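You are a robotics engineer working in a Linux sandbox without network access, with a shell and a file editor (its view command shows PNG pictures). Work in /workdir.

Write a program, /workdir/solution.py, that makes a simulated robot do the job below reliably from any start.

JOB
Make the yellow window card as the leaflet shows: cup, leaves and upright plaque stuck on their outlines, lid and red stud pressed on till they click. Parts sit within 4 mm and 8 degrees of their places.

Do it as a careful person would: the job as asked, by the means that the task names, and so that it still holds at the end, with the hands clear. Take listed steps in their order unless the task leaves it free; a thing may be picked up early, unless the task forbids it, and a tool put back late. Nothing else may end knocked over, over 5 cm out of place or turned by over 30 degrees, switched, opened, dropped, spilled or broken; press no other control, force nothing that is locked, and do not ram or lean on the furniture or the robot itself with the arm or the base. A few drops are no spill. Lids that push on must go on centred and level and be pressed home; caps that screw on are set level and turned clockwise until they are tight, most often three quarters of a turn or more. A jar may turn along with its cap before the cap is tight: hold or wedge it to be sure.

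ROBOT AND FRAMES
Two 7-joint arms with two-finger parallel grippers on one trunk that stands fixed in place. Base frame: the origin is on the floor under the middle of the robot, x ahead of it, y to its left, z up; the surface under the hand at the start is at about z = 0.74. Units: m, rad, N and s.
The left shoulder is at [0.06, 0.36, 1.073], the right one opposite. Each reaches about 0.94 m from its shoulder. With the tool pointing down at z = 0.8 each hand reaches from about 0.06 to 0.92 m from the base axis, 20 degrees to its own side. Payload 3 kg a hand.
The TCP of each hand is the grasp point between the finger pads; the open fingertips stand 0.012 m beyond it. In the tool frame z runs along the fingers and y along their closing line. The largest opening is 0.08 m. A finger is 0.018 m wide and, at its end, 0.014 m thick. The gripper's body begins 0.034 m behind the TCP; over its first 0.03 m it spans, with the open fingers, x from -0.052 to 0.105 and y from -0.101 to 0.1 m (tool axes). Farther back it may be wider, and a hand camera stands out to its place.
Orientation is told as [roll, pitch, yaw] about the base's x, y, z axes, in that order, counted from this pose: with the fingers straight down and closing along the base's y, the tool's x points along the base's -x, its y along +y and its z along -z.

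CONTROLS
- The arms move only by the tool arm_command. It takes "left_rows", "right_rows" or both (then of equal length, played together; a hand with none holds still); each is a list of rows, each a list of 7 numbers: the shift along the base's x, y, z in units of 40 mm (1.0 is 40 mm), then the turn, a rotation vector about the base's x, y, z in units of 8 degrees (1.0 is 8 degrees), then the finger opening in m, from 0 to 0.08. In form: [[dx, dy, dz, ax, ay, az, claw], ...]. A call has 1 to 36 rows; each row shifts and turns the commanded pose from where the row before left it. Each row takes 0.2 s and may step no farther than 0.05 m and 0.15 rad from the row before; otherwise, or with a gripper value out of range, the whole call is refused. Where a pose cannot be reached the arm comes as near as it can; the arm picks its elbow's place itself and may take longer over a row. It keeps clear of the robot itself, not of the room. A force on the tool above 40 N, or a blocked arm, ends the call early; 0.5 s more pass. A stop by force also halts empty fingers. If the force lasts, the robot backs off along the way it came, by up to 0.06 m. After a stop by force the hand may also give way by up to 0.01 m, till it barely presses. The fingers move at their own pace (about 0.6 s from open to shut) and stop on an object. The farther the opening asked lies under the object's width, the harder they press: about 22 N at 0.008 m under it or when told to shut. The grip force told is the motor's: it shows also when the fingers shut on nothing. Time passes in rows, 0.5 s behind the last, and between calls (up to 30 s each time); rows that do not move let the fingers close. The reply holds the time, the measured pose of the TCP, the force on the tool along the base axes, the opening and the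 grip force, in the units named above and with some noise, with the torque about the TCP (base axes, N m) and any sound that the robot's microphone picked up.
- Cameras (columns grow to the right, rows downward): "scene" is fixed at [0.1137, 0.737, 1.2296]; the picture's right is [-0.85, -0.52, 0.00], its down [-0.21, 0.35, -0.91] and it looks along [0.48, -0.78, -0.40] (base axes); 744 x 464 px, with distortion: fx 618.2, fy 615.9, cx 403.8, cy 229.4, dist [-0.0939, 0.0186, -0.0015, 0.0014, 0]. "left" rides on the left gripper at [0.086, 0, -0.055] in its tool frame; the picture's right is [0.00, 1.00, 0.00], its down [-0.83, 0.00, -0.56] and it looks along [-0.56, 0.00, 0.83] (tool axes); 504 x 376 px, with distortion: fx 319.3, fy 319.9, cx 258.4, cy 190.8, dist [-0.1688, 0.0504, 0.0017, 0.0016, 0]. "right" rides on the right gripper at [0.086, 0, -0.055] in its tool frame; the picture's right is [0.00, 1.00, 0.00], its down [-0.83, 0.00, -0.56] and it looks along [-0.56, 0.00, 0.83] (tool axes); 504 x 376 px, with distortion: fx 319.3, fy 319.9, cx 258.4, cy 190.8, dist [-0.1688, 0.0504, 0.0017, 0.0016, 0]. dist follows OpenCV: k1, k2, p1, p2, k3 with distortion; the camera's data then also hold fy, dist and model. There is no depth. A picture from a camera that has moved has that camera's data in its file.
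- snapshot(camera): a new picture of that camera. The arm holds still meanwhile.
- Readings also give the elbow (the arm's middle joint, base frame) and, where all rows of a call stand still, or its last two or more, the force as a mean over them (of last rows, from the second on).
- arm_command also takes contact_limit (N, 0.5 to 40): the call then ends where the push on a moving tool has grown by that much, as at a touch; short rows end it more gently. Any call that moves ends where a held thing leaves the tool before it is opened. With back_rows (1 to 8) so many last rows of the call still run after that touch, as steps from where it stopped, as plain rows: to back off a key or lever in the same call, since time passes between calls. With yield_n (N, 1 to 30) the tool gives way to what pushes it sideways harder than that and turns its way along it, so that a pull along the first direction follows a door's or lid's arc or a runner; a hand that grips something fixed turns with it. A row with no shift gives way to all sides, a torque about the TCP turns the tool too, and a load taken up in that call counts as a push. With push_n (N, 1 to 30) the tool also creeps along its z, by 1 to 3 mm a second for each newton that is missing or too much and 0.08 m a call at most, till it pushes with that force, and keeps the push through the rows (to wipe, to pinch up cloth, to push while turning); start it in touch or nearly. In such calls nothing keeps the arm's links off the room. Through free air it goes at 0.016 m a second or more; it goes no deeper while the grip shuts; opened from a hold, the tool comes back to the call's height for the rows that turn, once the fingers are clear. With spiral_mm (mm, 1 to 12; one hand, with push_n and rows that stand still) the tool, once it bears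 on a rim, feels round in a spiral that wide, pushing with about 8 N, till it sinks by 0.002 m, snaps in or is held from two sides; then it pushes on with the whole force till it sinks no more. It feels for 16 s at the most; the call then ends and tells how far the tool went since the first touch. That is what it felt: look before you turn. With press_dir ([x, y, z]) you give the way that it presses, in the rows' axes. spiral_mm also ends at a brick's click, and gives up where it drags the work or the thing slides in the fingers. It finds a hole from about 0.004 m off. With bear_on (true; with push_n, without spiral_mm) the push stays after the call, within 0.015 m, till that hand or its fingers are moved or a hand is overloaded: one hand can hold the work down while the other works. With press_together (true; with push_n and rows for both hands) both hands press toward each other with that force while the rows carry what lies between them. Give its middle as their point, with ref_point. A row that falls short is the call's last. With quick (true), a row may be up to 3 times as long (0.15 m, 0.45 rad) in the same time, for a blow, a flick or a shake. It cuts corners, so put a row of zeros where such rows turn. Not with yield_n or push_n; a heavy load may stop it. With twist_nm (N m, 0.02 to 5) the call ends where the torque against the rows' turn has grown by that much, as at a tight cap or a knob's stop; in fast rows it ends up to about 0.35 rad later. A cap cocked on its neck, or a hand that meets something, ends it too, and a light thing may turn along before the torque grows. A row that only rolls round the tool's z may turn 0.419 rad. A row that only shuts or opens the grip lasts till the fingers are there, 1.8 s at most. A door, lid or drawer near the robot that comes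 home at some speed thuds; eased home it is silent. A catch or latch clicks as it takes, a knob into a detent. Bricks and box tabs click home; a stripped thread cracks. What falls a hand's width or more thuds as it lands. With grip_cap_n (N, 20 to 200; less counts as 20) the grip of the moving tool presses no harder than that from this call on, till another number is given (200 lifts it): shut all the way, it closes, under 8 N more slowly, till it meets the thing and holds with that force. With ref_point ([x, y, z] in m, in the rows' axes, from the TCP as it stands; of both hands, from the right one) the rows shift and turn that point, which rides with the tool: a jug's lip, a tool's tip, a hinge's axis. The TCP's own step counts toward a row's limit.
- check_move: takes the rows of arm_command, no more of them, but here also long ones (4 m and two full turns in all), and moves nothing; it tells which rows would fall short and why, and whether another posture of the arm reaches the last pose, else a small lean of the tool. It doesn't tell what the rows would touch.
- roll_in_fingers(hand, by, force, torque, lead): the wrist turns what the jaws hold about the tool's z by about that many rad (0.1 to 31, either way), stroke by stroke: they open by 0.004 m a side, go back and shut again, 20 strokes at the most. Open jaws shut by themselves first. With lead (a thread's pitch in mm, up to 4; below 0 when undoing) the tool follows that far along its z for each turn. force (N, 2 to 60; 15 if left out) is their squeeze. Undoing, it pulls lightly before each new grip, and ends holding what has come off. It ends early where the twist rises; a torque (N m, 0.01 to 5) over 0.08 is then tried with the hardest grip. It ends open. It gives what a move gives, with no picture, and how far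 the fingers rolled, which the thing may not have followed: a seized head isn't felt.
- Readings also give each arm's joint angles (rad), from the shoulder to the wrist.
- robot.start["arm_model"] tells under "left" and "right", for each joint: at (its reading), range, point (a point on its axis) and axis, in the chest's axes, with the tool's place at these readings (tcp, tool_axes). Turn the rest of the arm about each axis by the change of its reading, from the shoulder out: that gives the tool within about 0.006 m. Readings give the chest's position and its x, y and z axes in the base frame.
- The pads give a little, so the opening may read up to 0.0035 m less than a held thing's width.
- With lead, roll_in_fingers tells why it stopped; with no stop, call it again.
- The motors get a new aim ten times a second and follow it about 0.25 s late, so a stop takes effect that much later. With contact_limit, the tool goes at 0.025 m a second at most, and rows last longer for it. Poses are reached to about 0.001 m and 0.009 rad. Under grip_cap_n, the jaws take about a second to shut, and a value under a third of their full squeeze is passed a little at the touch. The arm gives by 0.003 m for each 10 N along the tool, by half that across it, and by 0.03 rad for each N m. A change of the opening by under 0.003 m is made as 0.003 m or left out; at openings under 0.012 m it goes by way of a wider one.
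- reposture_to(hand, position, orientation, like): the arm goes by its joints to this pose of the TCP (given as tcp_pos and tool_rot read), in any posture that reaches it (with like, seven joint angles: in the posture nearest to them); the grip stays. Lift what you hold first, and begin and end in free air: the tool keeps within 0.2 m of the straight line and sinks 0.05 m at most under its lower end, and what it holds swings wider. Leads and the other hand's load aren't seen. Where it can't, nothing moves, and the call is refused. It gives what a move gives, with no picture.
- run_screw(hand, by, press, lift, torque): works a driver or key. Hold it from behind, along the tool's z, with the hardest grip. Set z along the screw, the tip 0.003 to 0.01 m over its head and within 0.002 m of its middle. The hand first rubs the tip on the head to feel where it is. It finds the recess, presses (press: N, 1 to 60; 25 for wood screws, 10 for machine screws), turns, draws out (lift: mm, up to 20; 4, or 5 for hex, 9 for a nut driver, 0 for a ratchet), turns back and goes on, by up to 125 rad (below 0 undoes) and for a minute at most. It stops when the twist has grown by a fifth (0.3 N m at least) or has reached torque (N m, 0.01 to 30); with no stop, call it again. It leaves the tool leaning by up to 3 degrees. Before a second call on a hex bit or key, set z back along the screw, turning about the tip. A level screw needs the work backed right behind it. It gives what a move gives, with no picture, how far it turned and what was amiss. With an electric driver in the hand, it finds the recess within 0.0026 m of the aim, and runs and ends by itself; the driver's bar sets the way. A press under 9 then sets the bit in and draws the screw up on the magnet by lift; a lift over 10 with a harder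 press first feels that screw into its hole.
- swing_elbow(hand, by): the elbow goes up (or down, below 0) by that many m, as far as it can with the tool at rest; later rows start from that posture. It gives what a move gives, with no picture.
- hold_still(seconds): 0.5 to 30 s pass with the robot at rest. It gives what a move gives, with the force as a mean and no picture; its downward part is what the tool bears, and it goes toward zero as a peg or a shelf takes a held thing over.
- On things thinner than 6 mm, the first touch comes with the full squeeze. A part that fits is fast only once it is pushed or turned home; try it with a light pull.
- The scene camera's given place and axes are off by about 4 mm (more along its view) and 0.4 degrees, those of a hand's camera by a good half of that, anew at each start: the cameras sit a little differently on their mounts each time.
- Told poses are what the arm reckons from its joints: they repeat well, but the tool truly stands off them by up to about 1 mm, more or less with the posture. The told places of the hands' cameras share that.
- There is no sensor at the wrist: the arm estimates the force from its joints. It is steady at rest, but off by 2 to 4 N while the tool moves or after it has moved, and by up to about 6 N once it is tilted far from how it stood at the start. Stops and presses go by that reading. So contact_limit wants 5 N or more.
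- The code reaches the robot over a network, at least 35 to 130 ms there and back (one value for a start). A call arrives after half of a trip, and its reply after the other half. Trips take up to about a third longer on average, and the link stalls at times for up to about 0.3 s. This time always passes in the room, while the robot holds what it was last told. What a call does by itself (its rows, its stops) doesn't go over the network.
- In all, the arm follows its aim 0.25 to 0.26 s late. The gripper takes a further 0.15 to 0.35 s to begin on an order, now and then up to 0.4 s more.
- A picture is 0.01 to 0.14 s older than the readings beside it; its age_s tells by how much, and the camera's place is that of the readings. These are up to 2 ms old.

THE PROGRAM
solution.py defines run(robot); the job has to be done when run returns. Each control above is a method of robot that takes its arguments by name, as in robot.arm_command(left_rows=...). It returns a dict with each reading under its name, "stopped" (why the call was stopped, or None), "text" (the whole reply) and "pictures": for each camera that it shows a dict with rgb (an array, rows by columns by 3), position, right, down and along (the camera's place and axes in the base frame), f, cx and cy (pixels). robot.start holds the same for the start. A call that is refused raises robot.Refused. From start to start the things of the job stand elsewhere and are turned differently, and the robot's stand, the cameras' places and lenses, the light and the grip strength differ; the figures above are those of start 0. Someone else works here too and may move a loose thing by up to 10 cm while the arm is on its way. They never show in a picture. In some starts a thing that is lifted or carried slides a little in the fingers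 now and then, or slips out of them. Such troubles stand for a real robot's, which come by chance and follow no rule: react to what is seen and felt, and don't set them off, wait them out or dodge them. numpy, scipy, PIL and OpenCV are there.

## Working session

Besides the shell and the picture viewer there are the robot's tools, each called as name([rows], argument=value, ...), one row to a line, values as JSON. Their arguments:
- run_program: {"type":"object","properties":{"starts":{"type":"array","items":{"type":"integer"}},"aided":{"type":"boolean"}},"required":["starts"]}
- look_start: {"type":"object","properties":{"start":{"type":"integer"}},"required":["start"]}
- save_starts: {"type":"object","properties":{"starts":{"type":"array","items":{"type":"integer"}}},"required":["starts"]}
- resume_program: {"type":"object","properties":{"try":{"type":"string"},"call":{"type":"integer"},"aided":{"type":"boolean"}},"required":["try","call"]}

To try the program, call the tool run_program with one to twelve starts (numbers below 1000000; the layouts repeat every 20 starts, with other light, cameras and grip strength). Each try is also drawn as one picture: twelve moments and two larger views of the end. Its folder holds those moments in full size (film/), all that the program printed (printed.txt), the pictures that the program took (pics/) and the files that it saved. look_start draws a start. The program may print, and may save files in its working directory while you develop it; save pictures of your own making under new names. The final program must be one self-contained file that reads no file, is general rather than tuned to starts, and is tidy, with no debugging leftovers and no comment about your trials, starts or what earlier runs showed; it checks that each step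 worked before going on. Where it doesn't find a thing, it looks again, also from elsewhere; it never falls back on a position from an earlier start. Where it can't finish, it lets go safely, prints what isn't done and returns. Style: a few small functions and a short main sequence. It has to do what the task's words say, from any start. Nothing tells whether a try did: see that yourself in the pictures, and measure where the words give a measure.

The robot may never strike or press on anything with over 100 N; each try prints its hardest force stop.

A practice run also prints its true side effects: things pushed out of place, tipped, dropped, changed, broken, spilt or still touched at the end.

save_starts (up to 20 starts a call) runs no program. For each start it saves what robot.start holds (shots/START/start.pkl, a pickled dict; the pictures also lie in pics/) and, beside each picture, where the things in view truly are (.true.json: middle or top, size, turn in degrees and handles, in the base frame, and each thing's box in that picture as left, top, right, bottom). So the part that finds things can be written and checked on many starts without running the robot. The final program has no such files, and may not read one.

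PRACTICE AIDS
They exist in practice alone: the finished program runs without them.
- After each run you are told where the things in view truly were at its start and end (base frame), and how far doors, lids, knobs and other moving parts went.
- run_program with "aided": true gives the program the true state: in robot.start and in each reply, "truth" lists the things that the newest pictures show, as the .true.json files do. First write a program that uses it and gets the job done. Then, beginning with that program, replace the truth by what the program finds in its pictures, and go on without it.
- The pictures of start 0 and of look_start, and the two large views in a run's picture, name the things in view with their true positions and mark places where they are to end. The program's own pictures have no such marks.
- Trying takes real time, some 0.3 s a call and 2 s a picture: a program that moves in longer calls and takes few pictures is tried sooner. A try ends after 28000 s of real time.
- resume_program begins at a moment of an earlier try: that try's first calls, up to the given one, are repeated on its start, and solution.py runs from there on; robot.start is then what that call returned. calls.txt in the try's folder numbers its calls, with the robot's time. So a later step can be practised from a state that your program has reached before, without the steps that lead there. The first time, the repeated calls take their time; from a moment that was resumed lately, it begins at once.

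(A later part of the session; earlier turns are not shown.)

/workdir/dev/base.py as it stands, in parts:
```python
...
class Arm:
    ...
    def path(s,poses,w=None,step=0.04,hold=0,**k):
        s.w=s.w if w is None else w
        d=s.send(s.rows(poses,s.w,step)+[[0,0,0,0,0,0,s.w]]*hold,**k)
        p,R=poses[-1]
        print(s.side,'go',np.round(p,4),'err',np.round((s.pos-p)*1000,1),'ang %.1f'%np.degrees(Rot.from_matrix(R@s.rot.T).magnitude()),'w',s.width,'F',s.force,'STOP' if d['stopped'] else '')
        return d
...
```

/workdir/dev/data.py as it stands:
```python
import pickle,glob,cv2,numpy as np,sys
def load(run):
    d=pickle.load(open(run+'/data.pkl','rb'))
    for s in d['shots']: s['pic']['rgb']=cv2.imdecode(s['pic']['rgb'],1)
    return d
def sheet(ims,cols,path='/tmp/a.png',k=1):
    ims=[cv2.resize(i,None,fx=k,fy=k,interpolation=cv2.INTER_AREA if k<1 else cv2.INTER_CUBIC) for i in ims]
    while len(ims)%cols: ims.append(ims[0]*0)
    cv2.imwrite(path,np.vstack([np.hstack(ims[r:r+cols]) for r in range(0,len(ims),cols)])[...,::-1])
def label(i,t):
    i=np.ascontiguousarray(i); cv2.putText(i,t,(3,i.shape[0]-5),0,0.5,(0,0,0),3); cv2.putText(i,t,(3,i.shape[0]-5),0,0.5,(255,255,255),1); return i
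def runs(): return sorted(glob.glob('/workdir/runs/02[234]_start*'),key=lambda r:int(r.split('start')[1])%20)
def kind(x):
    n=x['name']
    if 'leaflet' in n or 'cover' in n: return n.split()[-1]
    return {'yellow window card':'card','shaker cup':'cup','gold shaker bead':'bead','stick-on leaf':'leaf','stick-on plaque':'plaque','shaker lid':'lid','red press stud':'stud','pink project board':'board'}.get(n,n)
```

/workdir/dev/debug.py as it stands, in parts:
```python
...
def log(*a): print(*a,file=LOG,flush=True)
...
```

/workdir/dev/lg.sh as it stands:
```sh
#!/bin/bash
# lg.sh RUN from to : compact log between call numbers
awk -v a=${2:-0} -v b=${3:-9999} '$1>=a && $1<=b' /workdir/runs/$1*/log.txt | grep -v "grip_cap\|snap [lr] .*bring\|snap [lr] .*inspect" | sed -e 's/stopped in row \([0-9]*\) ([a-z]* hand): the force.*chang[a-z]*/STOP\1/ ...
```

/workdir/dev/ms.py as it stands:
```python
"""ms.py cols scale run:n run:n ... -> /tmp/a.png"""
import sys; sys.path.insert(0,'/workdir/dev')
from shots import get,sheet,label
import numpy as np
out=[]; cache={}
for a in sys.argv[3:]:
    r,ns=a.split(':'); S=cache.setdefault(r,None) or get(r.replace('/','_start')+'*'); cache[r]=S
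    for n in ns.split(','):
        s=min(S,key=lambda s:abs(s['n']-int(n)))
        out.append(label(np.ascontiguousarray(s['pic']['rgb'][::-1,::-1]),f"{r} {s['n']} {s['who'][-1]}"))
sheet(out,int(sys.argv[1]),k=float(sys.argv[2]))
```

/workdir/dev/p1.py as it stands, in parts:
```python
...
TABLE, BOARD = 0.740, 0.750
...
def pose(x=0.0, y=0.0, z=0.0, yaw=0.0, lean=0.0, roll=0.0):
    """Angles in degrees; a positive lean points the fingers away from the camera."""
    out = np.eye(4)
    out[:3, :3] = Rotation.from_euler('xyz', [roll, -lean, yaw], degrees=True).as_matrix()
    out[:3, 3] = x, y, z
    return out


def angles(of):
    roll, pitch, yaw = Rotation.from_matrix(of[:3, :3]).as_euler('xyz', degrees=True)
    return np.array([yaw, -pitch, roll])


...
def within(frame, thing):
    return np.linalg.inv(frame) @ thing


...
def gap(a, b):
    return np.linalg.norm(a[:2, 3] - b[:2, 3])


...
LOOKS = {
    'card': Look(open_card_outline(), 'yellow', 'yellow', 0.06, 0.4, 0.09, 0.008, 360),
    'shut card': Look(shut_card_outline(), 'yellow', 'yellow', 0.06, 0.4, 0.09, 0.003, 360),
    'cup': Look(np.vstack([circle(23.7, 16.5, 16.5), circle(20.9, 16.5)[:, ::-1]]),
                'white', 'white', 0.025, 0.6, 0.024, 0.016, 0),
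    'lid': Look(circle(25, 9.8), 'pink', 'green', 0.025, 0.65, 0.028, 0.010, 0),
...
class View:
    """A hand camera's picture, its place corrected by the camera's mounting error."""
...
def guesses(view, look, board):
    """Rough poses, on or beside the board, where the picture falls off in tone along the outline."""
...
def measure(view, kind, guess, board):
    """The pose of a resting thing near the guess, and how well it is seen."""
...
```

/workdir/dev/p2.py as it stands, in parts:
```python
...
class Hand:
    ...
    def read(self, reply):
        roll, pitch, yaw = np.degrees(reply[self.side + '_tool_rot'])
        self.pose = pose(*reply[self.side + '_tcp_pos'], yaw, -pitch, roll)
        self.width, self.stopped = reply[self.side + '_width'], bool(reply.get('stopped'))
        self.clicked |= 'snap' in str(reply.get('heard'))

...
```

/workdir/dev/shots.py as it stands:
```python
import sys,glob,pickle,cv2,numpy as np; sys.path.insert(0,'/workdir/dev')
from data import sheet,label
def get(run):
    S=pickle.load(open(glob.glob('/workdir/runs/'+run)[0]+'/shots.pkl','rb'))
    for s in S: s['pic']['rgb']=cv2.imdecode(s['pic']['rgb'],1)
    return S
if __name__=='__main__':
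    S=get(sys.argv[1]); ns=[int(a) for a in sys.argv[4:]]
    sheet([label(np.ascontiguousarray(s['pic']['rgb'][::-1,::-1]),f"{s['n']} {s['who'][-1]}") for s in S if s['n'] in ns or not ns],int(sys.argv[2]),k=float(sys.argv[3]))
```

run_program(starts=[262,265,266,267,274,260,261,263,264,268,269,270], aided=true)

```text
start 262: the program ran to its end; ended at 536 s after 350 calls; force stops 0; side effects: none; picture: runs/083_start262/film.png
truly, at the start (base frame, m): yellow window card middle [0.683, 0.053, 0.754], turned 125.0 degrees; shaker cup middle [0.696, 0.394, 0.758], turned -10.0 degrees; gold shaker bead middle [0.862, 0.366, 0.754], turned 59.0 degrees; gold shaker bead middle [0.767, 0.312, 0.754], turned -109.0 degrees; gold shaker bead middle [0.755, 0.19, 0.754], turned -44.0 degrees; stick-on leaf middle [0.83, -0.135, 0.761], turned -90.0 degrees; stick-on leaf middle [0.83, -0.205, 0.761], turned -90.0 degrees; stick-on plaque middle [0.75, -0.17, 0.761], turned -90.0 degrees; shaker lid middle [0.593, 0.242, 0.755], turned -97.0 degrees; red press stud middle [0.675, -0.213, 0.755], turned -146.0 degrees; yellow window card cover middle [0.747, -0.023, 0.76], turned to 11.0 degrees (shut 180.0, open 0.0)
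truly, at the end (base frame, m): yellow window card middle [0.674, -0.031, 0.754], turned -91.0 degrees; shaker cup middle [0.704, -0.031, 0.76], turned 129.0 degrees; gold shaker bead middle [0.704, -0.02, 0.759], turned -156.0 degrees; gold shaker bead middle [0.711, -0.037, 0.759], turned 37.0 degrees; gold shaker bead middle [0.693, -0.032, 0.759], turned 94.0 degrees; stick-on leaf middle [0.642, -0.045, 0.756], turned 124.0 degrees; stick-on leaf middle [0.648, -0.013, 0.756], turned -126.0 degrees; stick-on plaque middle [0.613, -0.03, 0.756], turned -91.0 degrees; shaker lid middle [0.704, -0.031, 0.766], turned 52.0 degrees; red press stud middle [0.654, -0.068, 0.758], turned -55.0 degrees
truly, parts that move: yellow window card cover turns from 180 (shut) to 0 (open) degrees: 11 at the start, 11 to 180.1 on the way, 179.7 at the end
The card is made.

start 265: the program ran to its end; ended at 474 s after 316 calls; force stops 0; side effects: none; picture: runs/083_start265/film.png
truly, at the start (base frame, m): yellow window card middle [0.713, 0.065, 0.754], turned -107.0 degrees; shaker cup middle [0.559, 0.142, 0.758], turned 95.0 degrees; gold shaker bead middle [0.676, 0.322, 0.754], turned -46.0 degrees; gold shaker bead middle [0.604, 0.231, 0.754], turned -7.0 degrees; gold shaker bead middle [0.727, 0.431, 0.754], turned 29.0 degrees; stick-on leaf middle [0.78, -0.135, 0.761], turned -90.0 degrees; stick-on leaf middle [0.78, -0.205, 0.761], turned -90.0 degrees; stick-on plaque middle [0.7, -0.17, 0.761], turned -90.0 degrees; shaker lid middle [0.755, 0.281, 0.757], turned -90.0 degrees; red press stud middle [0.785, -0.287, 0.755], turned 100.0 degrees; yellow window card cover middle [0.734, 0.163, 0.76], turned to 11.0 degrees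 (shut 180.0, open 0.0); pink project board middle [0.69, 0.065, 0.749], turned -90.0 degrees
truly, at the end (base frame, m): yellow window card middle [0.625, -0.031, 0.754], turned -90.0 degrees; shaker cup middle [0.655, -0.032, 0.76], turned 115.0 degrees; gold shaker bead middle [0.651, -0.043, 0.759], turned -27.0 degrees; gold shaker bead middle [0.649, -0.027, 0.759], turned 25.0 degrees; gold shaker bead middle [0.665, -0.028, 0.759], turned 50.0 degrees; stick-on leaf middle [0.592, -0.045, 0.756], turned 126.0 degrees; stick-on leaf middle [0.598, -0.014, 0.756], turned -125.0 degrees; stick-on plaque middle [0.563, -0.032, 0.756], turned -90.0 degrees; shaker lid middle [0.655, -0.032, 0.765], turned -70.0 degrees; red press stud middle [0.605, -0.068, 0.758], turned -168.0 degrees
truly, parts that move: yellow window card cover turns from 180 (shut) to 0 (open) degrees: 11 at the start, 10.9 to 180.1 on the way, 179.7 at the end
The card is made.

start 266: the program ran to its end; ended at 483 s after 299 calls; force stops 0; side effects: none; picture: runs/083_start266/film.png
truly, at the start (base frame, m): yellow window card middle [0.72, -0.135, 0.754], turned -90.0 degrees; shaker cup middle [0.57, 0.109, 0.758], turned 20.0 degrees; gold shaker bead middle [0.636, 0.131, 0.754], turned -84.0 degrees; gold shaker bead middle [0.588, -0.069, 0.754], turned -112.0 degrees; gold shaker bead middle [0.617, -0.102, 0.754], turned 75.0 degrees; stick-on leaf middle [0.78, -0.285, 0.761], turned -90.0 degrees; stick-on leaf middle [0.78, -0.355, 0.761], turned -90.0 degrees; stick-on plaque middle [0.7, -0.32, 0.761], turned -90.0 degrees; shaker lid middle [0.798, 0.078, 0.756], turned 171.0 degrees; red press stud middle [0.749, -0.211, 0.755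], turned -138.0 degrees; pink project board middle [0.69, -0.085, 0.749], turned -90.0 degrees; yellow window card cover middle [0.711, -0.036, 0.76], turned to 11.0 degrees (shut 180.0, open 0.0)
truly, at the end (base frame, m): yellow window card middle [0.627, -0.042, 0.754], turned -92.0 degrees; shaker cup middle [0.656, -0.042, 0.759], turned 18.0 degrees; gold shaker bead middle [0.661, -0.032, 0.759], turned -89.0 degrees; gold shaker bead middle [0.667, -0.049, 0.759], turned -127.0 degrees; gold shaker bead middle [0.653, -0.054, 0.759], turned 32.0 degrees; stick-on leaf middle [0.602, -0.024, 0.756], turned -126.0 degrees; stick-on leaf middle [0.595, -0.054, 0.756], turned 123.0 degrees; stick-on plaque middle [0.566, -0.04, 0.756], turned -91.0 degrees; shaker lid middle [0.657, -0.043, 0.766], turned 139.0 degrees; red press stud middle [0.606, -0.078, 0.758], turned -47.0 degrees
truly, parts that move: yellow window card cover turns from 180 (shut) to 0 (open) degrees: 11 at the start, 10.9 to 180.1 on the way, 179.7 at the end
The card is made.

start 267: the program ran to its end; ended at 471 s after 316 calls; force stops 0; side effects: none; picture: runs/083_start267/film.png
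truly, at the start (base frame, m): yellow window card middle [0.546, 0.185, 0.755], turned -171.0 degrees; shaker cup middle [0.495, 0.318, 0.758], turned 45.0 degrees; gold shaker bead middle [0.419, 0.092, 0.754], turned -84.0 degrees; gold shaker bead middle [0.539, 0.442, 0.754], turned 131.0 degrees; gold shaker bead middle [0.671, 0.315, 0.754], turned 45.0 degrees; stick-on leaf middle [0.63, -0.135, 0.761], turned -90.0 degrees; stick-on leaf middle [0.63, -0.205, 0.761], turned -90.0 degrees; stick-on plaque middle [0.55, -0.17, 0.761], turned -90.0 degrees; shaker lid middle [0.64, 0.411, 0.755], turned 122.0 degrees; red press stud middle [0.713, -0.256, 0.745], turned -75.0 degrees; yellow window card cover middle [0.642, 0.209, 0.762], turned to 11.0 degrees (shut 180.0, open 0.0); pink project board middle [0.54, 0.065, 0.749], turned -90.0 degrees; window card leaflet middle [0.875, -0.014, 0.873], turned -94.0 degrees
truly, at the end (base frame, m): yellow window card middle [0.586, -0.029, 0.754], turned -89.0 degrees; shaker cup middle [0.616, -0.029, 0.759], turned 125.0 degrees; gold shaker bead middle [0.625, -0.034, 0.759], turned -1.0 degrees; gold shaker bead middle [0.609, -0.038, 0.759], turned -147.0 degrees; gold shaker bead middle [0.615, -0.02, 0.759], turned 86.0 degrees; stick-on leaf middle [0.553, -0.043, 0.756], turned 126.0 degrees; stick-on leaf middle [0.559, -0.013, 0.756], turned -124.0 degrees; stick-on plaque middle [0.524, -0.03, 0.756], turned -89.0 degrees; shaker lid middle [0.616, -0.029, 0.766], turned -157.0 degrees; red press stud middle [0.566, -0.067, 0.758], turned 17.0 degrees; pink project board middle [0.54, 0.065, 0.749], turned -90.0 degrees
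truly, parts that move: yellow window card cover turns from 180 (shut) to 0 (open) degrees: 11 at the start, 11 to 180.1 on the way, 179.7 at the end
The card is made.

start 274: the program ran to its end; ended at 495 s after 328 calls; force stops 0; side effects: none; picture: runs/083_start274/film.png
truly, at the start (base frame, m): yellow window card middle [0.663, -0.042, 0.754], turned -21.0 degrees; shaker cup middle [0.677, 0.384, 0.758], turned 174.0 degrees; gold shaker bead middle [0.66, 0.256, 0.754], turned 8.0 degrees; gold shaker bead middle [0.532, 0.364, 0.754], turned -153.0 degrees; gold shaker bead middle [0.515, 0.275, 0.754], turned -112.0 degrees; stick-on leaf middle [0.68, -0.185, 0.761], turned -90.0 degrees; stick-on leaf middle [0.68, -0.255, 0.761], turned -90.0 degrees; stick-on plaque middle [0.6, -0.22, 0.761], turned -90.0 degrees; shaker lid middle [0.723, 0.278, 0.755], turned -88.0 degrees; red press stud middle [0.709, -0.19, 0.755], turned 101.0 degrees; yellow window card cover middle [0.567, -0.014, 0.76], turned to 11.0 degrees (shut 180.0, open 0.0); window card leaflet middle [0.922, -0.097, 0.873], turned -86.0 degrees; pink project board middle [0.59, 0.015, 0.749], turned -90.0 degrees
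truly, at the end (base frame, m): yellow window card middle [0.628, -0.035, 0.754], turned -89.0 degrees; shaker cup middle [0.658, -0.033, 0.759], turned 106.0 degrees; gold shaker bead middle [0.659, -0.022, 0.759], turned -63.0 degrees; gold shaker bead middle [0.668, -0.038, 0.759], turned 139.0 degrees; gold shaker bead middle [0.648, -0.039, 0.759], turned 179.0 degrees; stick-on leaf middle [0.596, -0.047, 0.756], turned 126.0 degrees; stick-on leaf middle [0.602, -0.018, 0.756], turned -124.0 degrees; stick-on plaque middle [0.567, -0.035, 0.756], turned -89.0 degrees; shaker lid middle [0.659, -0.033, 0.766], turned -145.0 degrees; red press stud middle [0.609, -0.072, 0.758], turned -167.0 degrees
truly, parts that move: yellow window card cover turns from 180 (shut) to 0 (open) degrees: 11 at the start, 10.9 to 180.1 on the way, 179.7 at the end
The card is made.

start 260: the program ran to its end; ended at 495 s after 324 calls; force stops 0; side effects: none; picture: runs/083_start260/film.png
truly, at the start (base frame, m): yellow window card middle [0.62, -0.085, 0.754], turned -90.0 degrees; shaker cup middle [0.584, 0.134, 0.758], turned -61.0 degrees; gold shaker bead middle [0.506, -0.082, 0.754], turned -30.0 degrees; gold shaker bead middle [0.529, 0.123, 0.754], turned -92.0 degrees; gold shaker bead middle [0.472, 0.286, 0.754], turned 14.0 degrees; stick-on leaf middle [0.68, -0.235, 0.761], turned -90.0 degrees; stick-on leaf middle [0.68, -0.305, 0.761], turned -90.0 degrees; stick-on plaque middle [0.6, -0.27, 0.761], turned -90.0 degrees; shaker lid middle [0.67, 0.319, 0.755], turned 59.0 degrees; red press stud middle [0.453, -0.159, 0.755], turned 50.0 degrees; yellow window card cover middle [0.611, 0.014, 0.76], turned to 11.0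 degrees (shut 180.0, open 0.0); pink project board middle [0.59, -0.035, 0.749], turned -90.0 degrees; window card leaflet middle [0.905, -0.137, 0.873], turned -79.0 degrees
truly, at the end (base frame, m): yellow window card middle [0.625, -0.032, 0.754], turned -90.0 degrees; shaker cup middle [0.656, -0.032, 0.759], turned -60.0 degrees; gold shaker bead middle [0.667, -0.028, 0.759], turned -33.0 degrees; gold shaker bead middle [0.657, -0.043, 0.759], turned -94.0 degrees; gold shaker bead middle [0.65, -0.028, 0.759], turned 23.0 degrees; stick-on leaf middle [0.593, -0.045, 0.756], turned 126.0 degrees; stick-on leaf middle [0.598, -0.016, 0.756], turned -125.0 degrees; stick-on plaque middle [0.564, -0.032, 0.756], turned -90.0 degrees; shaker lid middle [0.657, -0.032, 0.766], turned 60.0 degrees; red press stud middle [0.605, -0.069, 0.758], turned 140.0 degrees
truly, parts that move: yellow window card cover turns from 180 (shut) to 0 (open) degrees: 11 at the start, 11 to 180.1 on the way, 179.7 at the end
The card is made.

start 261: the program ran to its end; ended at 543 s after 344 calls; force stops 0; side effects: none; picture: runs/083_start261/film.png
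truly, at the start (base frame, m): yellow window card middle [0.586, -0.028, 0.754], turned 21.0 degrees; shaker cup middle [0.475, 0.121, 0.758], turned 178.0 degrees; gold shaker bead middle [0.57, 0.112, 0.754], turned -95.0 degrees; gold shaker bead middle [0.747, -0.053, 0.754], turned 136.0 degrees; gold shaker bead middle [0.698, 0.089, 0.754], turned -53.0 degrees; stick-on leaf middle [0.68, -0.235, 0.761], turned -90.0 degrees; stick-on leaf middle [0.68, -0.305, 0.761], turned -90.0 degrees; stick-on plaque middle [0.6, -0.27, 0.761], turned -90.0 degrees; shaker lid middle [0.755, 0.253, 0.753], turned -171.0 degrees; red press stud middle [0.745, -0.275, 0.755], turned -51.0 degrees; yellow window card cover middle [0.496, -0.071, 0.76], turned to 11.0 degrees (shut 180.0, open 0.0); pink project board middle [0.59, -0.035, 0.749], turned -90.0 degrees
truly, at the end (base frame, m): yellow window card middle [0.627, -0.03, 0.754], turned -89.0 degrees; shaker cup middle [0.657, -0.029, 0.759], turned 68.0 degrees; gold shaker bead middle [0.658, -0.018, 0.759], turned 159.0 degrees; gold shaker bead middle [0.667, -0.035, 0.759], turned 27.0 degrees; gold shaker bead middle [0.649, -0.035, 0.759], turned -162.0 degrees; stick-on leaf middle [0.594, -0.044, 0.756], turned 125.0 degrees; stick-on leaf middle [0.6, -0.014, 0.756], turned -125.0 degrees; stick-on plaque middle [0.565, -0.03, 0.756], turned -89.0 degrees; shaker lid middle [0.657, -0.029, 0.766], turned 79.0 degrees; red press stud middle [0.607, -0.068, 0.758], turned 39.0 degrees
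truly, parts that move: yellow window card cover turns from 180 (shut) to 0 (open) degrees: 11 at the start, 10.9 to 180.1 on the way, 179.7 at the end
The card is made.

start 263: the program ran to its end; ended at 487 s after 316 calls; force stops 0; side effects: none; picture: runs/083_start263/film.png
truly, at the start (base frame, m): yellow window card middle [0.591, 0.058, 0.754], turned -8.0 degrees; shaker cup middle [0.537, 0.296, 0.758], turned -99.0 degrees; gold shaker bead middle [0.518, 0.381, 0.754], turned 140.0 degrees; gold shaker bead middle [0.561, 0.421, 0.754], turned -76.0 degrees; gold shaker bead middle [0.763, 0.331, 0.744], turned -125.0 degrees; stick-on leaf middle [0.68, -0.135, 0.761], turned -90.0 degrees; stick-on leaf middle [0.68, -0.205, 0.761], turned -90.0 degrees; stick-on plaque middle [0.6, -0.17, 0.761], turned -90.0 degrees; shaker lid middle [0.7, 0.364, 0.755], turned 28.0 degrees; red press stud middle [0.722, -0.001, 0.755], turned 100.0 degrees; yellow window card cover middle [0.491, 0.063, 0.76], turned to 11.0 degrees (shut 180.0, open 0.0); pink project board middle [0.59, 0.065, 0.749], turned -90.0 degrees
truly, at the end (base frame, m): yellow window card middle [0.626, -0.028, 0.754], turned -91.0 degrees; shaker cup middle [0.656, -0.028, 0.76], turned -179.0 degrees; gold shaker bead middle [0.664, -0.03, 0.759], turned 58.0 degrees; gold shaker bead middle [0.655, -0.017, 0.759], turned -155.0 degrees; gold shaker bead middle [0.648, -0.032, 0.759], turned 148.0 degrees; stick-on leaf middle [0.594, -0.04, 0.756], turned 125.0 degrees; stick-on leaf middle [0.6, -0.011, 0.756], turned -125.0 degrees; stick-on plaque middle [0.565, -0.028, 0.756], turned -91.0 degrees; shaker lid middle [0.656, -0.028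, 0.766], turned -52.0 degrees; red press stud middle [0.606, -0.065, 0.758], turned -165.0 degrees
truly, parts that move: yellow window card cover turns from 180 (shut) to 0 (open) degrees: 11 at the start, 10.9 to 180.1 on the way, 179.7 at the end
The card is made.

start 264: the program ran to its end; ended at 408 s after 275 calls; force stops 0; side effects: none; picture: runs/083_start264/film.png
truly, at the start (base frame, m): yellow window card middle [0.627, -0.004, 0.754], turned -179.0 degrees; shaker cup middle [0.796, 0.257, 0.758], turned -56.0 degrees; gold shaker bead middle [0.504, 0.15, 0.754], turned -20.0 degrees; gold shaker bead middle [0.531, -0.086, 0.754], turned -65.0 degrees; gold shaker bead middle [0.524, 0.014, 0.754], turned 69.0 degrees; stick-on leaf middle [0.73, -0.235, 0.761], turned -90.0 degrees; stick-on leaf middle [0.73, -0.305, 0.761], turned -90.0 degrees; stick-on plaque middle [0.65, -0.27, 0.761], turned -90.0 degrees; shaker lid middle [0.724, 0.356, 0.755], turned 121.0 degrees; red press stud middle [0.707, -0.387, 0.755], turned -74.0 degrees; yellow window card cover middle [0.726, 0.007, 0.76], turned to 11.0 degrees (shut 180.0, open 0.0); pink project board middle [0.64, -0.035, 0.749], turned -90.0 degrees; window card leaflet middle [0.964, 0.006, 0.873], turned -88.0 degrees
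truly, at the end (base frame, m): yellow window card middle [0.63, -0.003, 0.754], turned -179.0 degrees; shaker cup middle [0.661, -0.028, 0.76], turned 37.0 degrees; gold shaker bead middle [0.661, -0.024, 0.759], turned 70.0 degrees; gold shaker bead middle [0.669, -0.037, 0.759], turned 29.0 degrees; gold shaker bead middle [0.654, -0.039, 0.759], turned 161.0 degrees; stick-on leaf middle [0.73, -0.235, 0.761], turned -90.0 degrees; stick-on leaf middle [0.73, -0.305, 0.761], turned -90.0 degrees; stick-on plaque middle [0.65, -0.27, 0.761], turned -90.0 degrees; shaker lid middle [0.66, -0.028, 0.766], turned -145.0 degrees; red press stud middle [0.707, -0.387, 0.755], turned -74.0 degrees
truly, parts that move: yellow window card cover turns from 180 (shut) to 0 (open) degrees: 11 at the start, 8 to 11.3 on the way, 9.1 at the end
Not done: fold, stud, first leaf, second leaf, plaque (the left hand cannot get where it has to go).

start 268: the program ran to its end; ended at 469 s after 305 calls; force stops 0; side effects: none; picture: runs/083_start268/film.png
truly, at the start (base frame, m): yellow window card middle [0.562, -0.042, 0.754], turned 167.0 degrees; shaker cup middle [0.52, 0.113, 0.758], turned -131.0 degrees; gold shaker bead middle [0.536, 0.289, 0.754], turned 139.0 degrees; gold shaker bead middle [0.646, 0.089, 0.754], turned 58.0 degrees; gold shaker bead middle [0.736, 0.323, 0.754], turned -89.0 degrees; stick-on leaf middle [0.68, -0.235, 0.761], turned -90.0 degrees; stick-on leaf middle [0.68, -0.305, 0.761], turned -90.0 degrees; stick-on plaque middle [0.6, -0.27, 0.761], turned -90.0 degrees; shaker lid middle [0.614, 0.336, 0.755], turned -104.0 degrees; red press stud middle [0.566, -0.207, 0.755], turned 137.0 degrees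; pink project board middle [0.59, -0.035, 0.749], turned -90.0 degrees; yellow window card cover middle [0.661, -0.057, 0.76], turned to 11.0 degrees (shut 180.0, open 0.0)
truly, at the end (base frame, m): yellow window card middle [0.621, -0.036, 0.754], turned -89.0 degrees; shaker cup middle [0.651, -0.035, 0.759], turned -30.0 degrees; gold shaker bead middle [0.649, -0.027, 0.759], turned -111.0 degrees; gold shaker bead middle [0.642, -0.043, 0.759], turned 150.0 degrees; gold shaker bead middle [0.664, -0.038, 0.759], turned 26.0 degrees; stick-on leaf middle [0.59, -0.051, 0.756], turned 126.0 degrees; stick-on leaf middle [0.595, -0.019, 0.756], turned -123.0 degrees; stick-on plaque middle [0.559, -0.036, 0.756], turned -89.0 degrees; shaker lid middle [0.652, -0.035, 0.766], turned -1.0 degrees; red press stud middle [0.602, -0.073, 0.758], turned -132.0 degrees
truly, parts that move: yellow window card cover turns from 180 (shut) to 0 (open) degrees: 11 at the start, 11 to 180.1 on the way, 179.7 at the end
The card is made.

start 269: the program ran to its end; ended at 490 s after 320 calls; force stops 0; side effects: none; picture: runs/083_start269/film.png
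truly, at the start (base frame, m): yellow window card middle [0.659, 0.021, 0.754], turned 99.0 degrees; shaker cup middle [0.688, 0.387, 0.758], turned 73.0 degrees; gold shaker bead middle [0.682, 0.163, 0.754], turned -54.0 degrees; gold shaker bead middle [0.629, 0.391, 0.754], turned 101.0 degrees; gold shaker bead middle [0.556, 0.388, 0.754], turned 138.0 degrees; stick-on leaf middle [0.68, -0.185, 0.761], turned -90.0 degrees; stick-on leaf middle [0.68, -0.255, 0.761], turned -90.0 degrees; stick-on plaque middle [0.6, -0.22, 0.761], turned -90.0 degrees; shaker lid middle [0.486, 0.168, 0.755], turned 123.0 degrees; red press stud middle [0.478, 0.072, 0.755], turned -58.0 degrees; yellow window card cover middle [0.683, -0.075, 0.76], turned to 11.0 degrees (shut 180.0, open 0.0); pink project board middle [0.59, 0.015, 0.749], turned -90.0 degrees; window card leaflet middle [0.893, 0.06, 0.873], turned -83.0 degrees
truly, at the end (base frame, m): yellow window card middle [0.623, -0.033, 0.754], turned -88.0 degrees; shaker cup middle [0.653, -0.032, 0.759], turned -115.0 degrees; gold shaker bead middle [0.643, -0.04, 0.759], turned 116.0 degrees; gold shaker bead middle [0.654, -0.024, 0.759], turned -87.0 degrees; gold shaker bead middle [0.665, -0.035, 0.759], turned -53.0 degrees; stick-on leaf middle [0.597, -0.017, 0.756], turned -123.0 degrees; stick-on leaf middle [0.591, -0.047, 0.756], turned 127.0 degrees; stick-on plaque middle [0.562, -0.034, 0.756], turned -89.0 degrees; shaker lid middle [0.653, -0.031, 0.766], turned -65.0 degrees; red press stud middle [0.604, -0.071, 0.758], turned 42.0 degrees
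truly, parts that move: yellow window card cover turns from 180 (shut) to 0 (open) degrees: 11 at the start, 11 to 180.1 on the way, 179.7 at the end
The card is made.

start 270: the program ran to its end; ended at 521 s after 328 calls; force stops 0; side effects: none; picture: runs/083_start270/film.png
truly, at the start (base frame, m): yellow window card middle [0.698, -0.067, 0.754], turned -116.0 degrees; shaker cup middle [0.54, 0.175, 0.758], turned -106.0 degrees; gold shaker bead middle [0.6, 0.06, 0.754], turned -36.0 degrees; gold shaker bead middle [0.682, 0.265, 0.754], turned -131.0 degrees; gold shaker bead middle [0.737, 0.162, 0.754], turned 37.0 degrees; stick-on leaf middle [0.78, -0.185, 0.761], turned -90.0 degrees; stick-on leaf middle [0.78, -0.255, 0.761], turned -90.0 degrees; stick-on plaque middle [0.7, -0.22, 0.761], turned -90.0 degrees; shaker lid middle [0.821, 0.219, 0.755], turned 81.0 degrees; red press stud middle [0.843, -0.124, 0.755], turned -78.0 degrees; yellow window card cover middle [0.734, 0.025, 0.76], turned to 11.0 degrees (shut 180.0, open 0.0); pink project board middle [0.69, 0.015, 0.749], turned -90.0 degrees
truly, at the end (base frame, m): yellow window card middle [0.624, -0.037, 0.754], turned -88.0 degrees; shaker cup middle [0.654, -0.036, 0.759], turned -104.0 degrees; gold shaker bead middle [0.653, -0.026, 0.759], turned -4.0 degrees; gold shaker bead middle [0.665, -0.04, 0.759], turned -135.0 degrees; gold shaker bead middle [0.648, -0.041, 0.759], turned 70.0 degrees; stick-on leaf middle [0.596, -0.022, 0.756], turned -123.0 degrees; stick-on leaf middle [0.592, -0.051, 0.756], turned 127.0 degrees; stick-on plaque middle [0.563, -0.037, 0.756], turned -88.0 degrees; shaker lid middle [0.655, -0.036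, 0.766], turned 92.0 degrees; red press stud middle [0.605, -0.075, 0.758], turned 5.0 degrees
truly, parts that move: yellow window card cover turns from 180 (shut) to 0 (open) degrees: 11 at the start, 11 to 180.1 on the way, 179.7 at the end
The card is made.
```

```bash
cd /workdir; grep -H "FLIP\|MISSED\|STOPTEXT" runs/083*/log.txt | cut -c6-420; dev/lg.sh 083_start264 195 275 210 | grep -v "check_hold\|  snap"
```

```text
083_start262/log.txt:153 STOPTEXT stopped in row 4 (right hand): the held thing left the tool; the commanded pose is now the measured one [0.6578, 0.0353, 0.8106] [0.485, 0.855, 0.122, 1.468, -0.122, 0.829, 0.737] [0.3139, -0.2149, 1.218]
083_start262/log.txt:285 STOPTEXT stopped in row 15 (right hand): the held thing left the tool; the commanded pose is now the measured one [0.6657, -0.1179, 0.8062] [0.394, 0.684, -0.016, 1.796, 0.016, 0.661, 0.386] [0.304, -0.2601, 1.2659]
083_start264/log.txt:270 MISSED [802.5 62.6 788.6][-178.9 18.4 -0.1] at [749.2 86.2 804.4][-178.9 18.1 -0.2] strain 79.67662909892762 [0.208, 1.435, 0.569, 0.436, -0.445, 1.625, -2.691] t: 395.5 left_tcp_pos: [0.7492, 0.0862, 0.8044] left_tool_rot: [-0.003, -0.316, -3.123] left_wrist_force: [-0.3, 2.2, 0.4] left_wrist_torque: [-0.18, 0.02, 0.03] left_width: 0.0 left_gripper_force: 25.7 left_joint angles: [0.208,
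083_start274/log.txt:118 STOPTEXT stopped in row 4 (left hand): the held thing left the tool; the commanded pose is now the measured one [0.7102, 0.2099, 0.8158] [0.243, 0.703, -0.017, 1.728, 0.021, 0.716, 0.213] [0.3202, 0.297, 1.261]
197     r c8 z 0.775 w 0.0726 F [1.5, 0.4, 0.5]  
200 track_card True 0.21 [628.2 -30.5 750.0][-88.9 0.3 0.2] Terr[0.2 -26.5 0] yaw-179.0
200 grasp True right lid [652.4 -31.1 761.0][0 0.4 0] grip [ 0. -0.  0.] 
202 track_card True 0.21 [626.1 -30.1 750.0][-89.0 0.3 0.1] Terr[-1.9 -26.1 0] yaw-179.0
204 track_card True 0.19 [625.7 -30.7 750.0][-88.9 0.3 0.1] Terr[-2.3 -26.6 0] yaw-179.0
206     r c6 z 0.7748 w 0.0543 F [0.2, 0.7, 2.3] STOP8 
212 track_card True 0.21 [630.2 -30.3 750.0][-89.0 0.3 0.1] Terr[2.2 -26.3 0] yaw-179.0
212 inspect lid 1.0 [0.3 -3.3 0.2][0 0 0]Terr[0.8 -1.0 0.5] yaw-147.0
218     r c8 z 0.775 w 0.0724 F [-0.2, 0.9, 1.4]  
221 track_card True 0.2 [631.1 -30.1 750.0][-88.9 0.3 0.2] Terr[3.1 -26.1 0] yaw-179.0
221 grasp True right lid [656.8 -29.8 760.1][0 0.6 -0.1] grip [ 0. -0.  0.] 
223 track_card True 0.21 [626.0 -30.3 750.0][-88.9 0.3 0.1] Terr[-2.0 -26.3 0] yaw-179.0
225 track_card True 0.19 [626.0 -30.2 750.0][-88.9 0.3 0.1] Terr[-2.0 -26.2 0] yaw-179.0
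227     r c6 z 0.775 w 0.0543 F [0.9, -0.4, 1.1] STOP9 
233 track_card True 0.21 [630.4 -29.9 750.0][-89.1 0.3 0.1] Terr[1.4 -25.9 0] yaw-179.0
233 inspect lid 1.0 [0.8 -3.4 0.2][0 0 0]Terr[0.9 -0.1 0.5] yaw-146.0
239     r c8 z 0.7749 w 0.0724 F [0.4, 0.6, 0.7]  
242 track_card True 0.2 [630.7 -29.8 750.0][-89.0 0.3 0.1] Terr[1.7 -25.8 0] yaw-179.0
242 grasp True right lid [657.6 -30.2 759.5][0 1.0 -0.1] grip [ 0. -0.  0.] 
244 track_card True 0.21 [629.3 -29.8 750.0][-89.0 0.3 0.2] Terr[0.2 -25.8 0] yaw-179.0
246 track_card True 0.19 [629.3 -30.2 750.0][-89.0 0.3 0.2] Terr[0.2 -26.1 0] yaw-179.0
248     r c6 z 0.7751 w 0.0543 F [0.9, 0.5, 2.0] STOP9 
254 track_card True 0.23 [631.3 -29.7 750.0][-89.1 0.3 0.1] Terr[2.3 -25.7 0] yaw-179.0
254 inspect lid 1.0 [0.3 -0.6 0.3][0 0 0.2]Terr[0.6 -0.4 -0.4] yaw-145.0 tilt1
257     r c6 z 0.7822 w 0 F [-0.2, 0.3, 1.5] STOP9 
258     r {'push_n': 10} z 0.7819 w 0 F [-0.9, -0.3, 9.3]  
261 track_card True 0.23 [634.5 -29.1 750.0][-89.1 0.3 0.1] Terr[4.5 -26.1 0] yaw-179.0
261 inspect lid 1.0 [0.3 -3.4 0.3][0 0 0.2]Terr[1.1 -0.9 -0.4] yaw-145.0 tilt1
263 repost right [0.016, -0.639, 0.016, 2.866, 0.014, 0.915, 0.019] [0621, -0.361, 1.3759] None
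265 repost left [0.031, 0.061, 0.03, 2.337, 003, 0.744, 0.059] [0.1619, 0.3539, 1.3831] None
267 find_card [629.7 -3.6 750.9][-178.9 0.4 -0.1] Terr[-0.2 -0.6 0.9] yaw-179.0
270 MISSED [802.5 62.6 788.6][-178.9 18.4 -0.1] at [749.2 86.2 804.4][-178.9 18.1 -0.2] strain 79.67662909892762 [0.208, 1.435, 0.569, 0.436, -0.445, 1.625, -2.691] t: 395.5 left_tcp_pos: [0.7492, 0.0862, 0.804
274 repost left [0.019, -0.641, 0.016, 2.866, 0.009, 0.916, 0.024] [0629, 0.361, 1.3759] None
```

```bash
cd /workdir; dev/lg.sh 083_start264 135 197 210 | grep -v "check_hold"; python dev/ms.py 4 1 083/264:165,168,178,185,192,195,200,212 2>&1 | tail -1
```

```text
137 track_card True 0.94 [625.3 -4.7 751.3][-179.0 0.6 -0.1] Terr[-0.6 0.3 1.3] yaw-179.0
137 inspect lid 0.88 [-1.1 0 0.3][0 -0.1 0]Terr[0.3 -0.2 0.9] yaw122.0
140     l c6 z 0.7832 w 0 F [-0.2, 0.6, 2.2] STOP10 
141     l {'push_n': 25} z 0.7816 w 0 F [-4.4, 3.1, 24.0]  snap
144 track_card True 0.86 [627.1 -5.8 751.7][-178.9 0.4 0] Terr[0.2 0.2 1.7] yaw-179.0
144 inspect lid 1.0 [0.7 0.6 -0.2][0 0.2 0]Terr[-0.8 -0.4 1.8] yaw122.0
147     l c6 z 0.7822 w 0 F [0.1, 0.9, 1.4] STOP12 
148     l {'push_n': 10} z 0.7819 w 0 F [-0.2, 1.1, 9.9]  
151 track_card True 0.85 [627.5 -6.0 751.7][-179.0 0.4 0.1] Terr[-0.5 0 1.7] yaw-179.0
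151 inspect lid 1.0 [0.6 0.7 -0.2][0 0.2 0]Terr[-0.5 0.4 1.9] yaw122.0
151 === step fold
153 repost left [0.023, -0.644, 0.009, 2.869, 0.005, 0.913, 0.024] [0641, 0.3621, 1.3752] None
155 repost right [0.017, 0.063, 0.042, 2.332, 003, 0.747, 0.061] [0.162, -0.355, 1.383] None
157   snap r shut_card/carry_card
157 track_card True 0.62 [627.7 -5.3 751.2][-179.1 0.5 0] Terr[-0.3 0.7 1.2] yaw-179.0
159     r c8 z 0.7759 w 0.0724 F [-0.1, 0.2, 1.2]  
164     r c6 z 0.7758 w 0.0543 F [0.7, 1.0, 1.9] STOP8 
170 track_card True 0.23 [625.1 -31.5 750.1][-89.2 0.3 0.3] Terr[-2.9 -25.5 0.1] yaw-179.0
170 inspect lid 1.0 [-1.8 -2.9 0.1][0 -0.1 -0.1]Terr[1.1 -0.3 0.5] yaw-149.0
172   snap r fetch/pick
174   snap r pick/grasp
176     r c8 z 0.7752 w 0.0721 F [-0.4, 1.2, 0.5]  
179   snap r pick/grasp
179 track_card True 0.21 [625.1 -31.6 750.1][-89.1 0.4 0.3] Terr[-2.9 -25.6 0.1] yaw-179.0
179 grasp True right lid [652.1 -29.4 759.8][0 0.5 0.1] grip [ 0. -0.  0.] 
181 track_card True 0.21 [622.3 -31.4 750.0][-89.1 0.3 0.2] Terr[-5.8 -25.4 0] yaw-179.0
183 track_card True 0.18 [622.3 -31.6 750.0][-89.1 0.3 0.2] Terr[-5.8 -25.6 0] yaw-179.0
185     r c6 z 0.7749 w 0.0545 F [1.0, 0.7, 1.5] STOP7 
191 track_card True 0.23 [625.7 -31.8 750.0][-89.1 0.3 0.2] Terr[-2.3 -25.8 0] yaw-179.0
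191 inspect lid 1.0 [-0.1 -2.8 0.1][0 0 0]Terr[0.9 -0.2 0.5] yaw-148.0
193   snap r fetch/pick
195   snap r pick/grasp
197     r c8 z 0.775 w 0.0726 F [1.5, 0.4, 0.5]  
```

```bash
cd /workdir; awk '$1>=138 && $1<=166' runs/083_start264/log.txt | cut -c1-200; sed -n '138,166p' runs/083_start264/calls.txt | tr '\n' ';'; python dev/ms.py 2 1 083/264:151,157,170,179 2>&1 | tail -1; python - <<'E'
import glob,re,numpy as np
good=[];bad=[]
for f in glob.glob('/workdir/runs/0[5-8]*/log.txt'):
    for l in open(f):
        m=re.match(r'\d+ track_card (\w+) ([\d.]+) \[.*?\]\[([-\d.]+) .*Terr\[([-\d.]+) ([-\d.]+) .*yaw([-\d.]+)',l)
        if m and m[1]=='True':
            e=np.hypot(float(m[4]),float(m[5])); y=abs((float(m[3])-float(m[6])+180)%360-180)
            (good if e<3.5 and y<3 else bad).append((float(m[2]),f[14:26],l.split()[0],round(e,1),round(y)))
print(len(good),np.percentile([g[0] for g in good],[0,.1,.5,1,2,5,10,50])); print([b for b in bad if '083_start264' not in b[1]][:30])
E
```

```text
140     l {'contact_limit': 6} z 0.7832 w 0.0 F [-0.2, 0.6, 2.2] stopped in row 10 (left hand): the force on the tool changed 
141     l {'push_n': 25} z 0.7816 w 0.0 F [-4.4, 3.1, 24.0]  snap
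144   snap l sits/inspect
144 track_card True 0.86 [627.1 -5.8 751.7][-178.9 0.4 0.0] Terr[0.2 0.2 1.7] yaw-179.0 tilt0
144 inspect lid 1.0 [0.7 0.6 -0.2][0.0 0.2 0.0]Terr[-0.8 -0.4 1.8] yaw122.0 tilt0
147     l {'contact_limit': 6} z 0.7822 w 0.0 F [0.1, 0.9, 1.4] stopped in row 12 (left hand): the force on the tool changed 
148     l {'push_n': 10} z 0.7819 w 0.0 F [-0.2, 1.1, 9.9]  
151   snap l sits/inspect
151 track_card True 0.85 [627.5 -6.0 751.7][-179.0 0.4 0.1] Terr[-0.5 -0.0 1.7] yaw-179.0 tilt0
151 inspect lid 1.0 [0.6 0.7 -0.2][0.0 0.2 0.0]Terr[-0.5 0.4 1.9] yaw122.0 tilt0
151 === step fold
153 repost left [0.023, -0.644, 0.009, 2.869, 0.005, 0.913, 0.024] [-0.0641, 0.3621, 1.3752] None
155 repost right [0.017, 0.063, 0.042, 2.332, -0.003, 0.747, 0.061] [0.162, -0.355, 1.383] None
157   snap r shut_card/carry_card
157 track_card True 0.62 [627.7 -5.3 751.2][-179.1 0.5 0.0] Terr[-0.3 0.7 1.2] yaw-179.0 tilt0
159     r {'contact_limit': 8} z 0.7759 w 0.0724 F [-0.1, 0.2, 1.2]  
160     r {'grip_cap_n': 200} z 0.776 w 0.0543 F [0.8, 0.4, 0.9]  
164     r {'contact_limit': 6} z 0.7758 w 0.0543 F [0.7, 1.0, 1.9] stopped in row 8 (right hand): the force on the tool changed 
166     r {'grip_cap_n': 200} z 0.7765 w 0.0583 F [0.7, 0.4, 0.1]  
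138 205.4 s arm_command;139 206.6 s arm_command;140 209.2 s arm_command;141 211.4 s arm_command;142 212.8 s arm_command;143 214.3 s arm_command;144 214.4 s snapshot;145 216.3 s arm_command;146 217.5 s arm_command;147 220.4 s arm_command;148 222.7 s arm_command;149 224.1 s arm_command;150 225.5 s arm_command;151 225.6 s snapshot;152 229.6 s arm_command;153 231.6 s reposture_to;154 233.0 s arm_command;155 234.9 s reposture_to;156 239.4 s arm_command;157 239.5 s snapshot;158 241.6 s arm_command;159 243.4 s arm_command;160 245.3 s arm_command;161 246.8 s arm_command;162 251.0 s arm_command;163 253.0 s arm_command;164 255.4 s arm_command;165 256.4 s arm_command;166 257.9 s arm_command;2837 [0.23    0.24836 0.27    0.28    0.34    0.39    0.44    0.67   ]
[(0.41, '052_start328', '315', np.float64(4.7), 0), (0.39, '060_start343', '240', np.float64(8.6), 0), (0.44, '060_start343', '242', np.float64(8.6), 0), (0.36, '060_start343', '244', np.float64(9.8), 0), (0.43, '060_start343', '261', np.float64(8.3), 0), (0.41, '060_start343', '263', np.float64(9.8), 0), (0.37, '060_start343', '265', np.float64(9.7), 0), (0.43, '060_start343', '308', np.float64(8.1), 0), (0.42, '060_start343', '310', np.float64(9.9), 0), (0.36, '060_start343', '312', np.float64(9.9), 0), (0.4, '060_start343', '341', np.float64(8.0), 0), (0.38, '060_start343', '343', np.float64(10.2), 0), (0.4, '060_start343', '345', np.float64(10.1), 0), (0.43, '060_start343', '374', np.float64(8.5), 0), (0.42, '060_start343', '376', np.float64(10.1), 0), (0.36, '060_start343', '378', np.float64(10.0), 0), (0.36, '080_start344', '30', np.float64(15.7), 0), (0.36, '063_start347', '252', np.float64(7.4), 180), (0.33, '063_start347', '257', np.float64(11.1), 180), (0.19, '063_start347', '295', np.float64(31.7), 90), (0.44, '063_start349',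 '274', np.float64(3.5), 1), (0.74, '066_start363', '221', np.float64(3.6), 0), (0.23, '063_start352', '29', np.float64(7.6), 0), (0.43, '066_start368', '231', np.float64(4.1), 1), (0.29, '066_start368', '288', np.float64(3.5), 0)]
```

View /tmp/a.png

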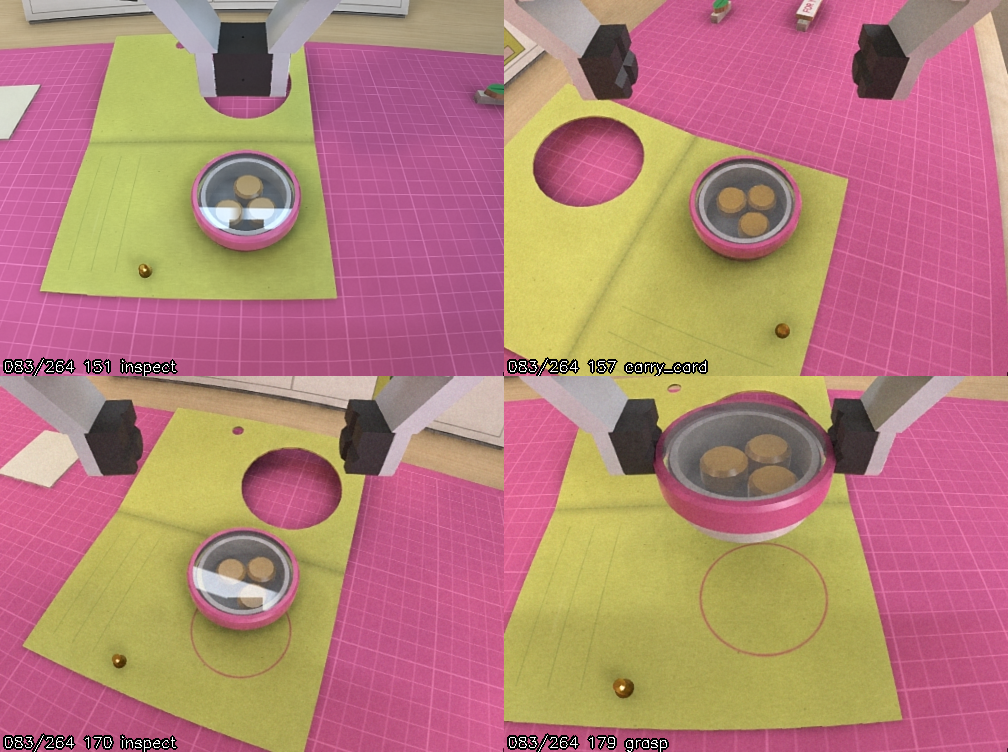

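```bash
cd /workdir; cat dev/shots.py; nproc; cat > dev/trk.py <<'E'
import sys,glob,time,pickle; sys.path.insert(0,'/workdir/dev')
from shots import get
from multiprocessing import Pool
exec(open('/workdir/dev/p1.py').read())
cv2.setNumThreads(1)
def job(run):
    out=[]; rng=np.random.default_rng(0)
    for s in get(run):
        if s['who'][-1] not in ('bring','inspect','carry_card','is_shut') or s['card'] is None: continue
        t=[x for x in s['truth'] if x['name']=='yellow window card']
        if not t: continue
        T=pose(*t[0]['centre'][:2],BOARD+.0005,t[0]['yaw']); k=s['card_kind']
        v=View(s['pic'],s['mount'])
        c,sh=measure(v,k,T,s['board'])
        ok=lambda p: gap(p,T)<.005 and abs(angles(within(T,p))[0])<4
        t0=time.time()
        cand=[measure(v,k,g@pose(yaw=y),s['board']) for y in ((0,180) if k=='shut card' else (0,)) for g in guesses(v,LOOKS[k],s['board'])]
        dt=time.time()-t0
        gt=max([f[1] for f in cand if ok(f[0])],default=0); gf=max([f[1] for f in cand if not ok(f[0])],default=0)
        fl=[]
        for i in range(3):
            d=rng.uniform(.012,.06); P=T@pose(yaw=90*rng.integers(4)+rng.normal()*5)@pose(d); P=pose(*P[:3,3],t[0]['yaw']+rng.normal()*2)
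            f,fs=measure(v,k,P,s['board']); fl.append(fs if gap(f,P)<.01 and not ok(f) else 0)
        out.append((run,s['n'],s['who'][-1],k,s['kind'],ok(c),sh,gt,gf,dt,*fl))
    return out
if __name__=='__main__':
    runs=[r.split('/')[-1] for p in sys.argv[1:] for r in sorted(glob.glob(f'/workdir/runs/{p}*'))]
    R=sum(Pool().map(job,runs),[]); pickle.dump(R,open('/tmp/trk.pkl','wb'))
    for k in 'card','shut card':
        A=np.array([r[5:] for r in R if r[3]==k],float); ok,sh,gt,gf,dt=A[:,:5].T; fl=A[:,5:]
        print(k,len(A),'ok',ok.mean(),'share',np.percentile(sh,[0,1,5,25,50]).round(2),'global finds true',(gt>0).mean().round(2),'dt',dt.mean().round(2))
        print(' false-true margin',np.percentile(gf-sh,[50,90,99,100]).round(2),' false global share',np.percentile(gf,[50,90,99,100]).round(2))
        for th in .15,.22,.3: print(' th',th,'false accept',(fl>th).mean().round(3),'with cross-check',((fl>th)&(gt[:,None]<fl+.05)).mean().round(3))
E
time python dev/trk.py 083 068
```

```text
import sys,glob,pickle,cv2,numpy as np; sys.path.insert(0,'/workdir/dev')
from data import sheet,label
def get(run):
    S=pickle.load(open(glob.glob('/workdir/runs/'+run)[0]+'/shots.pkl','rb'))
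    for s in S: s['pic']['rgb']=cv2.imdecode(s['pic']['rgb'],1)
    return S
if __name__=='__main__':
    S=get(sys.argv[1]); ns=[int(a) for a in sys.argv[4:]]
    sheet([label(np.ascontiguousarray(s['pic']['rgb'][::-1,::-1]),f"{s['n']} {s['who'][-1]}") for s in S if s['n'] in ns or not ns],int(sys.argv[2]),k=float(sys.argv[3]))
2
card 532 ok 1.0 share [0.23 0.28 0.37 0.54 0.67] global finds true 0.82 dt 0.03
 false-true margin [-0.59 -0.38 -0.2  -0.08]  false global share [0.   0.37 0.49 0.52]
 th 0.15 false accept 0.623 with cross-check 0.084
 th 0.22 false accept 0.329 with cross-check 0.038
 th 0.3 false accept 0.054 with cross-check 0.004
shut card 316 ok 1.0 share [0.39 0.4  0.45 0.57 0.7 ] global finds true 0.74 dt 0.06
 false-true margin [-0.16 -0.13 -0.1  -0.09]  false global share [0.54 0.66 0.68 0.7 ]
 th 0.15 false accept 0.498 with cross-check 0.128
 th 0.22 false accept 0.277 with cross-check 0.052
 th 0.3 false accept 0.107 with cross-check 0.005
real	0m56.920s
user	1m47.877s
sys	0m0.667s
```

```bash
cd /workdir; python - <<'E'
import pickle,numpy as np
R=pickle.load(open('/tmp/trk.pkl','rb'))
for k in 'card','shut card':
    A=np.array([r[5:] for r in R if r[3]==k],float); ok,sh,gt,gf,dt=A[:,:5].T; fl=A[:,5:]
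    print(k,np.percentile((gt-sh)[gt>0],[50,90,99,100]).round(3))
    for m in .05,.1,.15: print(m,[((fl>th)&(np.maximum(gt,gf)[:,None]<fl+m)).mean().round(3) for th in (.2,.25,.3)])
    for who in 'bring','inspect','carry_card','is_shut':
        for kind in {r[4] for r in R if r[2]==who and r[3]==k}:
            B=np.array([r[5:] for r in R if r[3]==k and r[2]==who and r[4]==kind],float)
            print('  ',who,kind,len(B),'min share',B[:,1].min().round(2),'global',(B[:,2]>0).mean().round(2),'fa',((B[:,5:]>.2)&(B[:,2:4].max(1)[:,None]<B[:,5:]+.1)).mean().round(2))
E
```

```text
card [0.    0.007 0.025 0.034]
0.05 [np.float64(0.025), np.float64(0.013), np.float64(0.003)]
0.1 [np.float64(0.029), np.float64(0.015), np.float64(0.004)]
0.15 [np.float64(0.039), np.float64(0.021), np.float64(0.004)]
   bring bead 145 min share 0.34 global 0.78 fa 0.02
   bring lid 67 min share 0.28 global 0.64 fa 0.08
   bring cup 48 min share 0.23 global 0.19 fa 0.13
   inspect None 248 min share 0.38 global 0.99 fa 0.0
   carry_card None 24 min share 0.61 global 1.0 fa 0.0
shut card [0.    0.    0.004 0.008]
0.05 [np.float64(0.077), np.float64(0.013), np.float64(0.005)]
0.1 [np.float64(0.08), np.float64(0.013), np.float64(0.005)]
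0.15 [np.float64(0.08), np.float64(0.013), np.float64(0.005)]
   bring leaf 78 min share 0.44 global 0.78 fa 0.03
   bring stud 42 min share 0.5 global 0.52 fa 0.36
   bring plaque 38 min share 0.39 global 0.0 fa 0.11
   inspect None 138 min share 0.66 global 0.94 fa 0.03
   is_shut None 20 min share 0.67 global 1.0 fa 0.0
```

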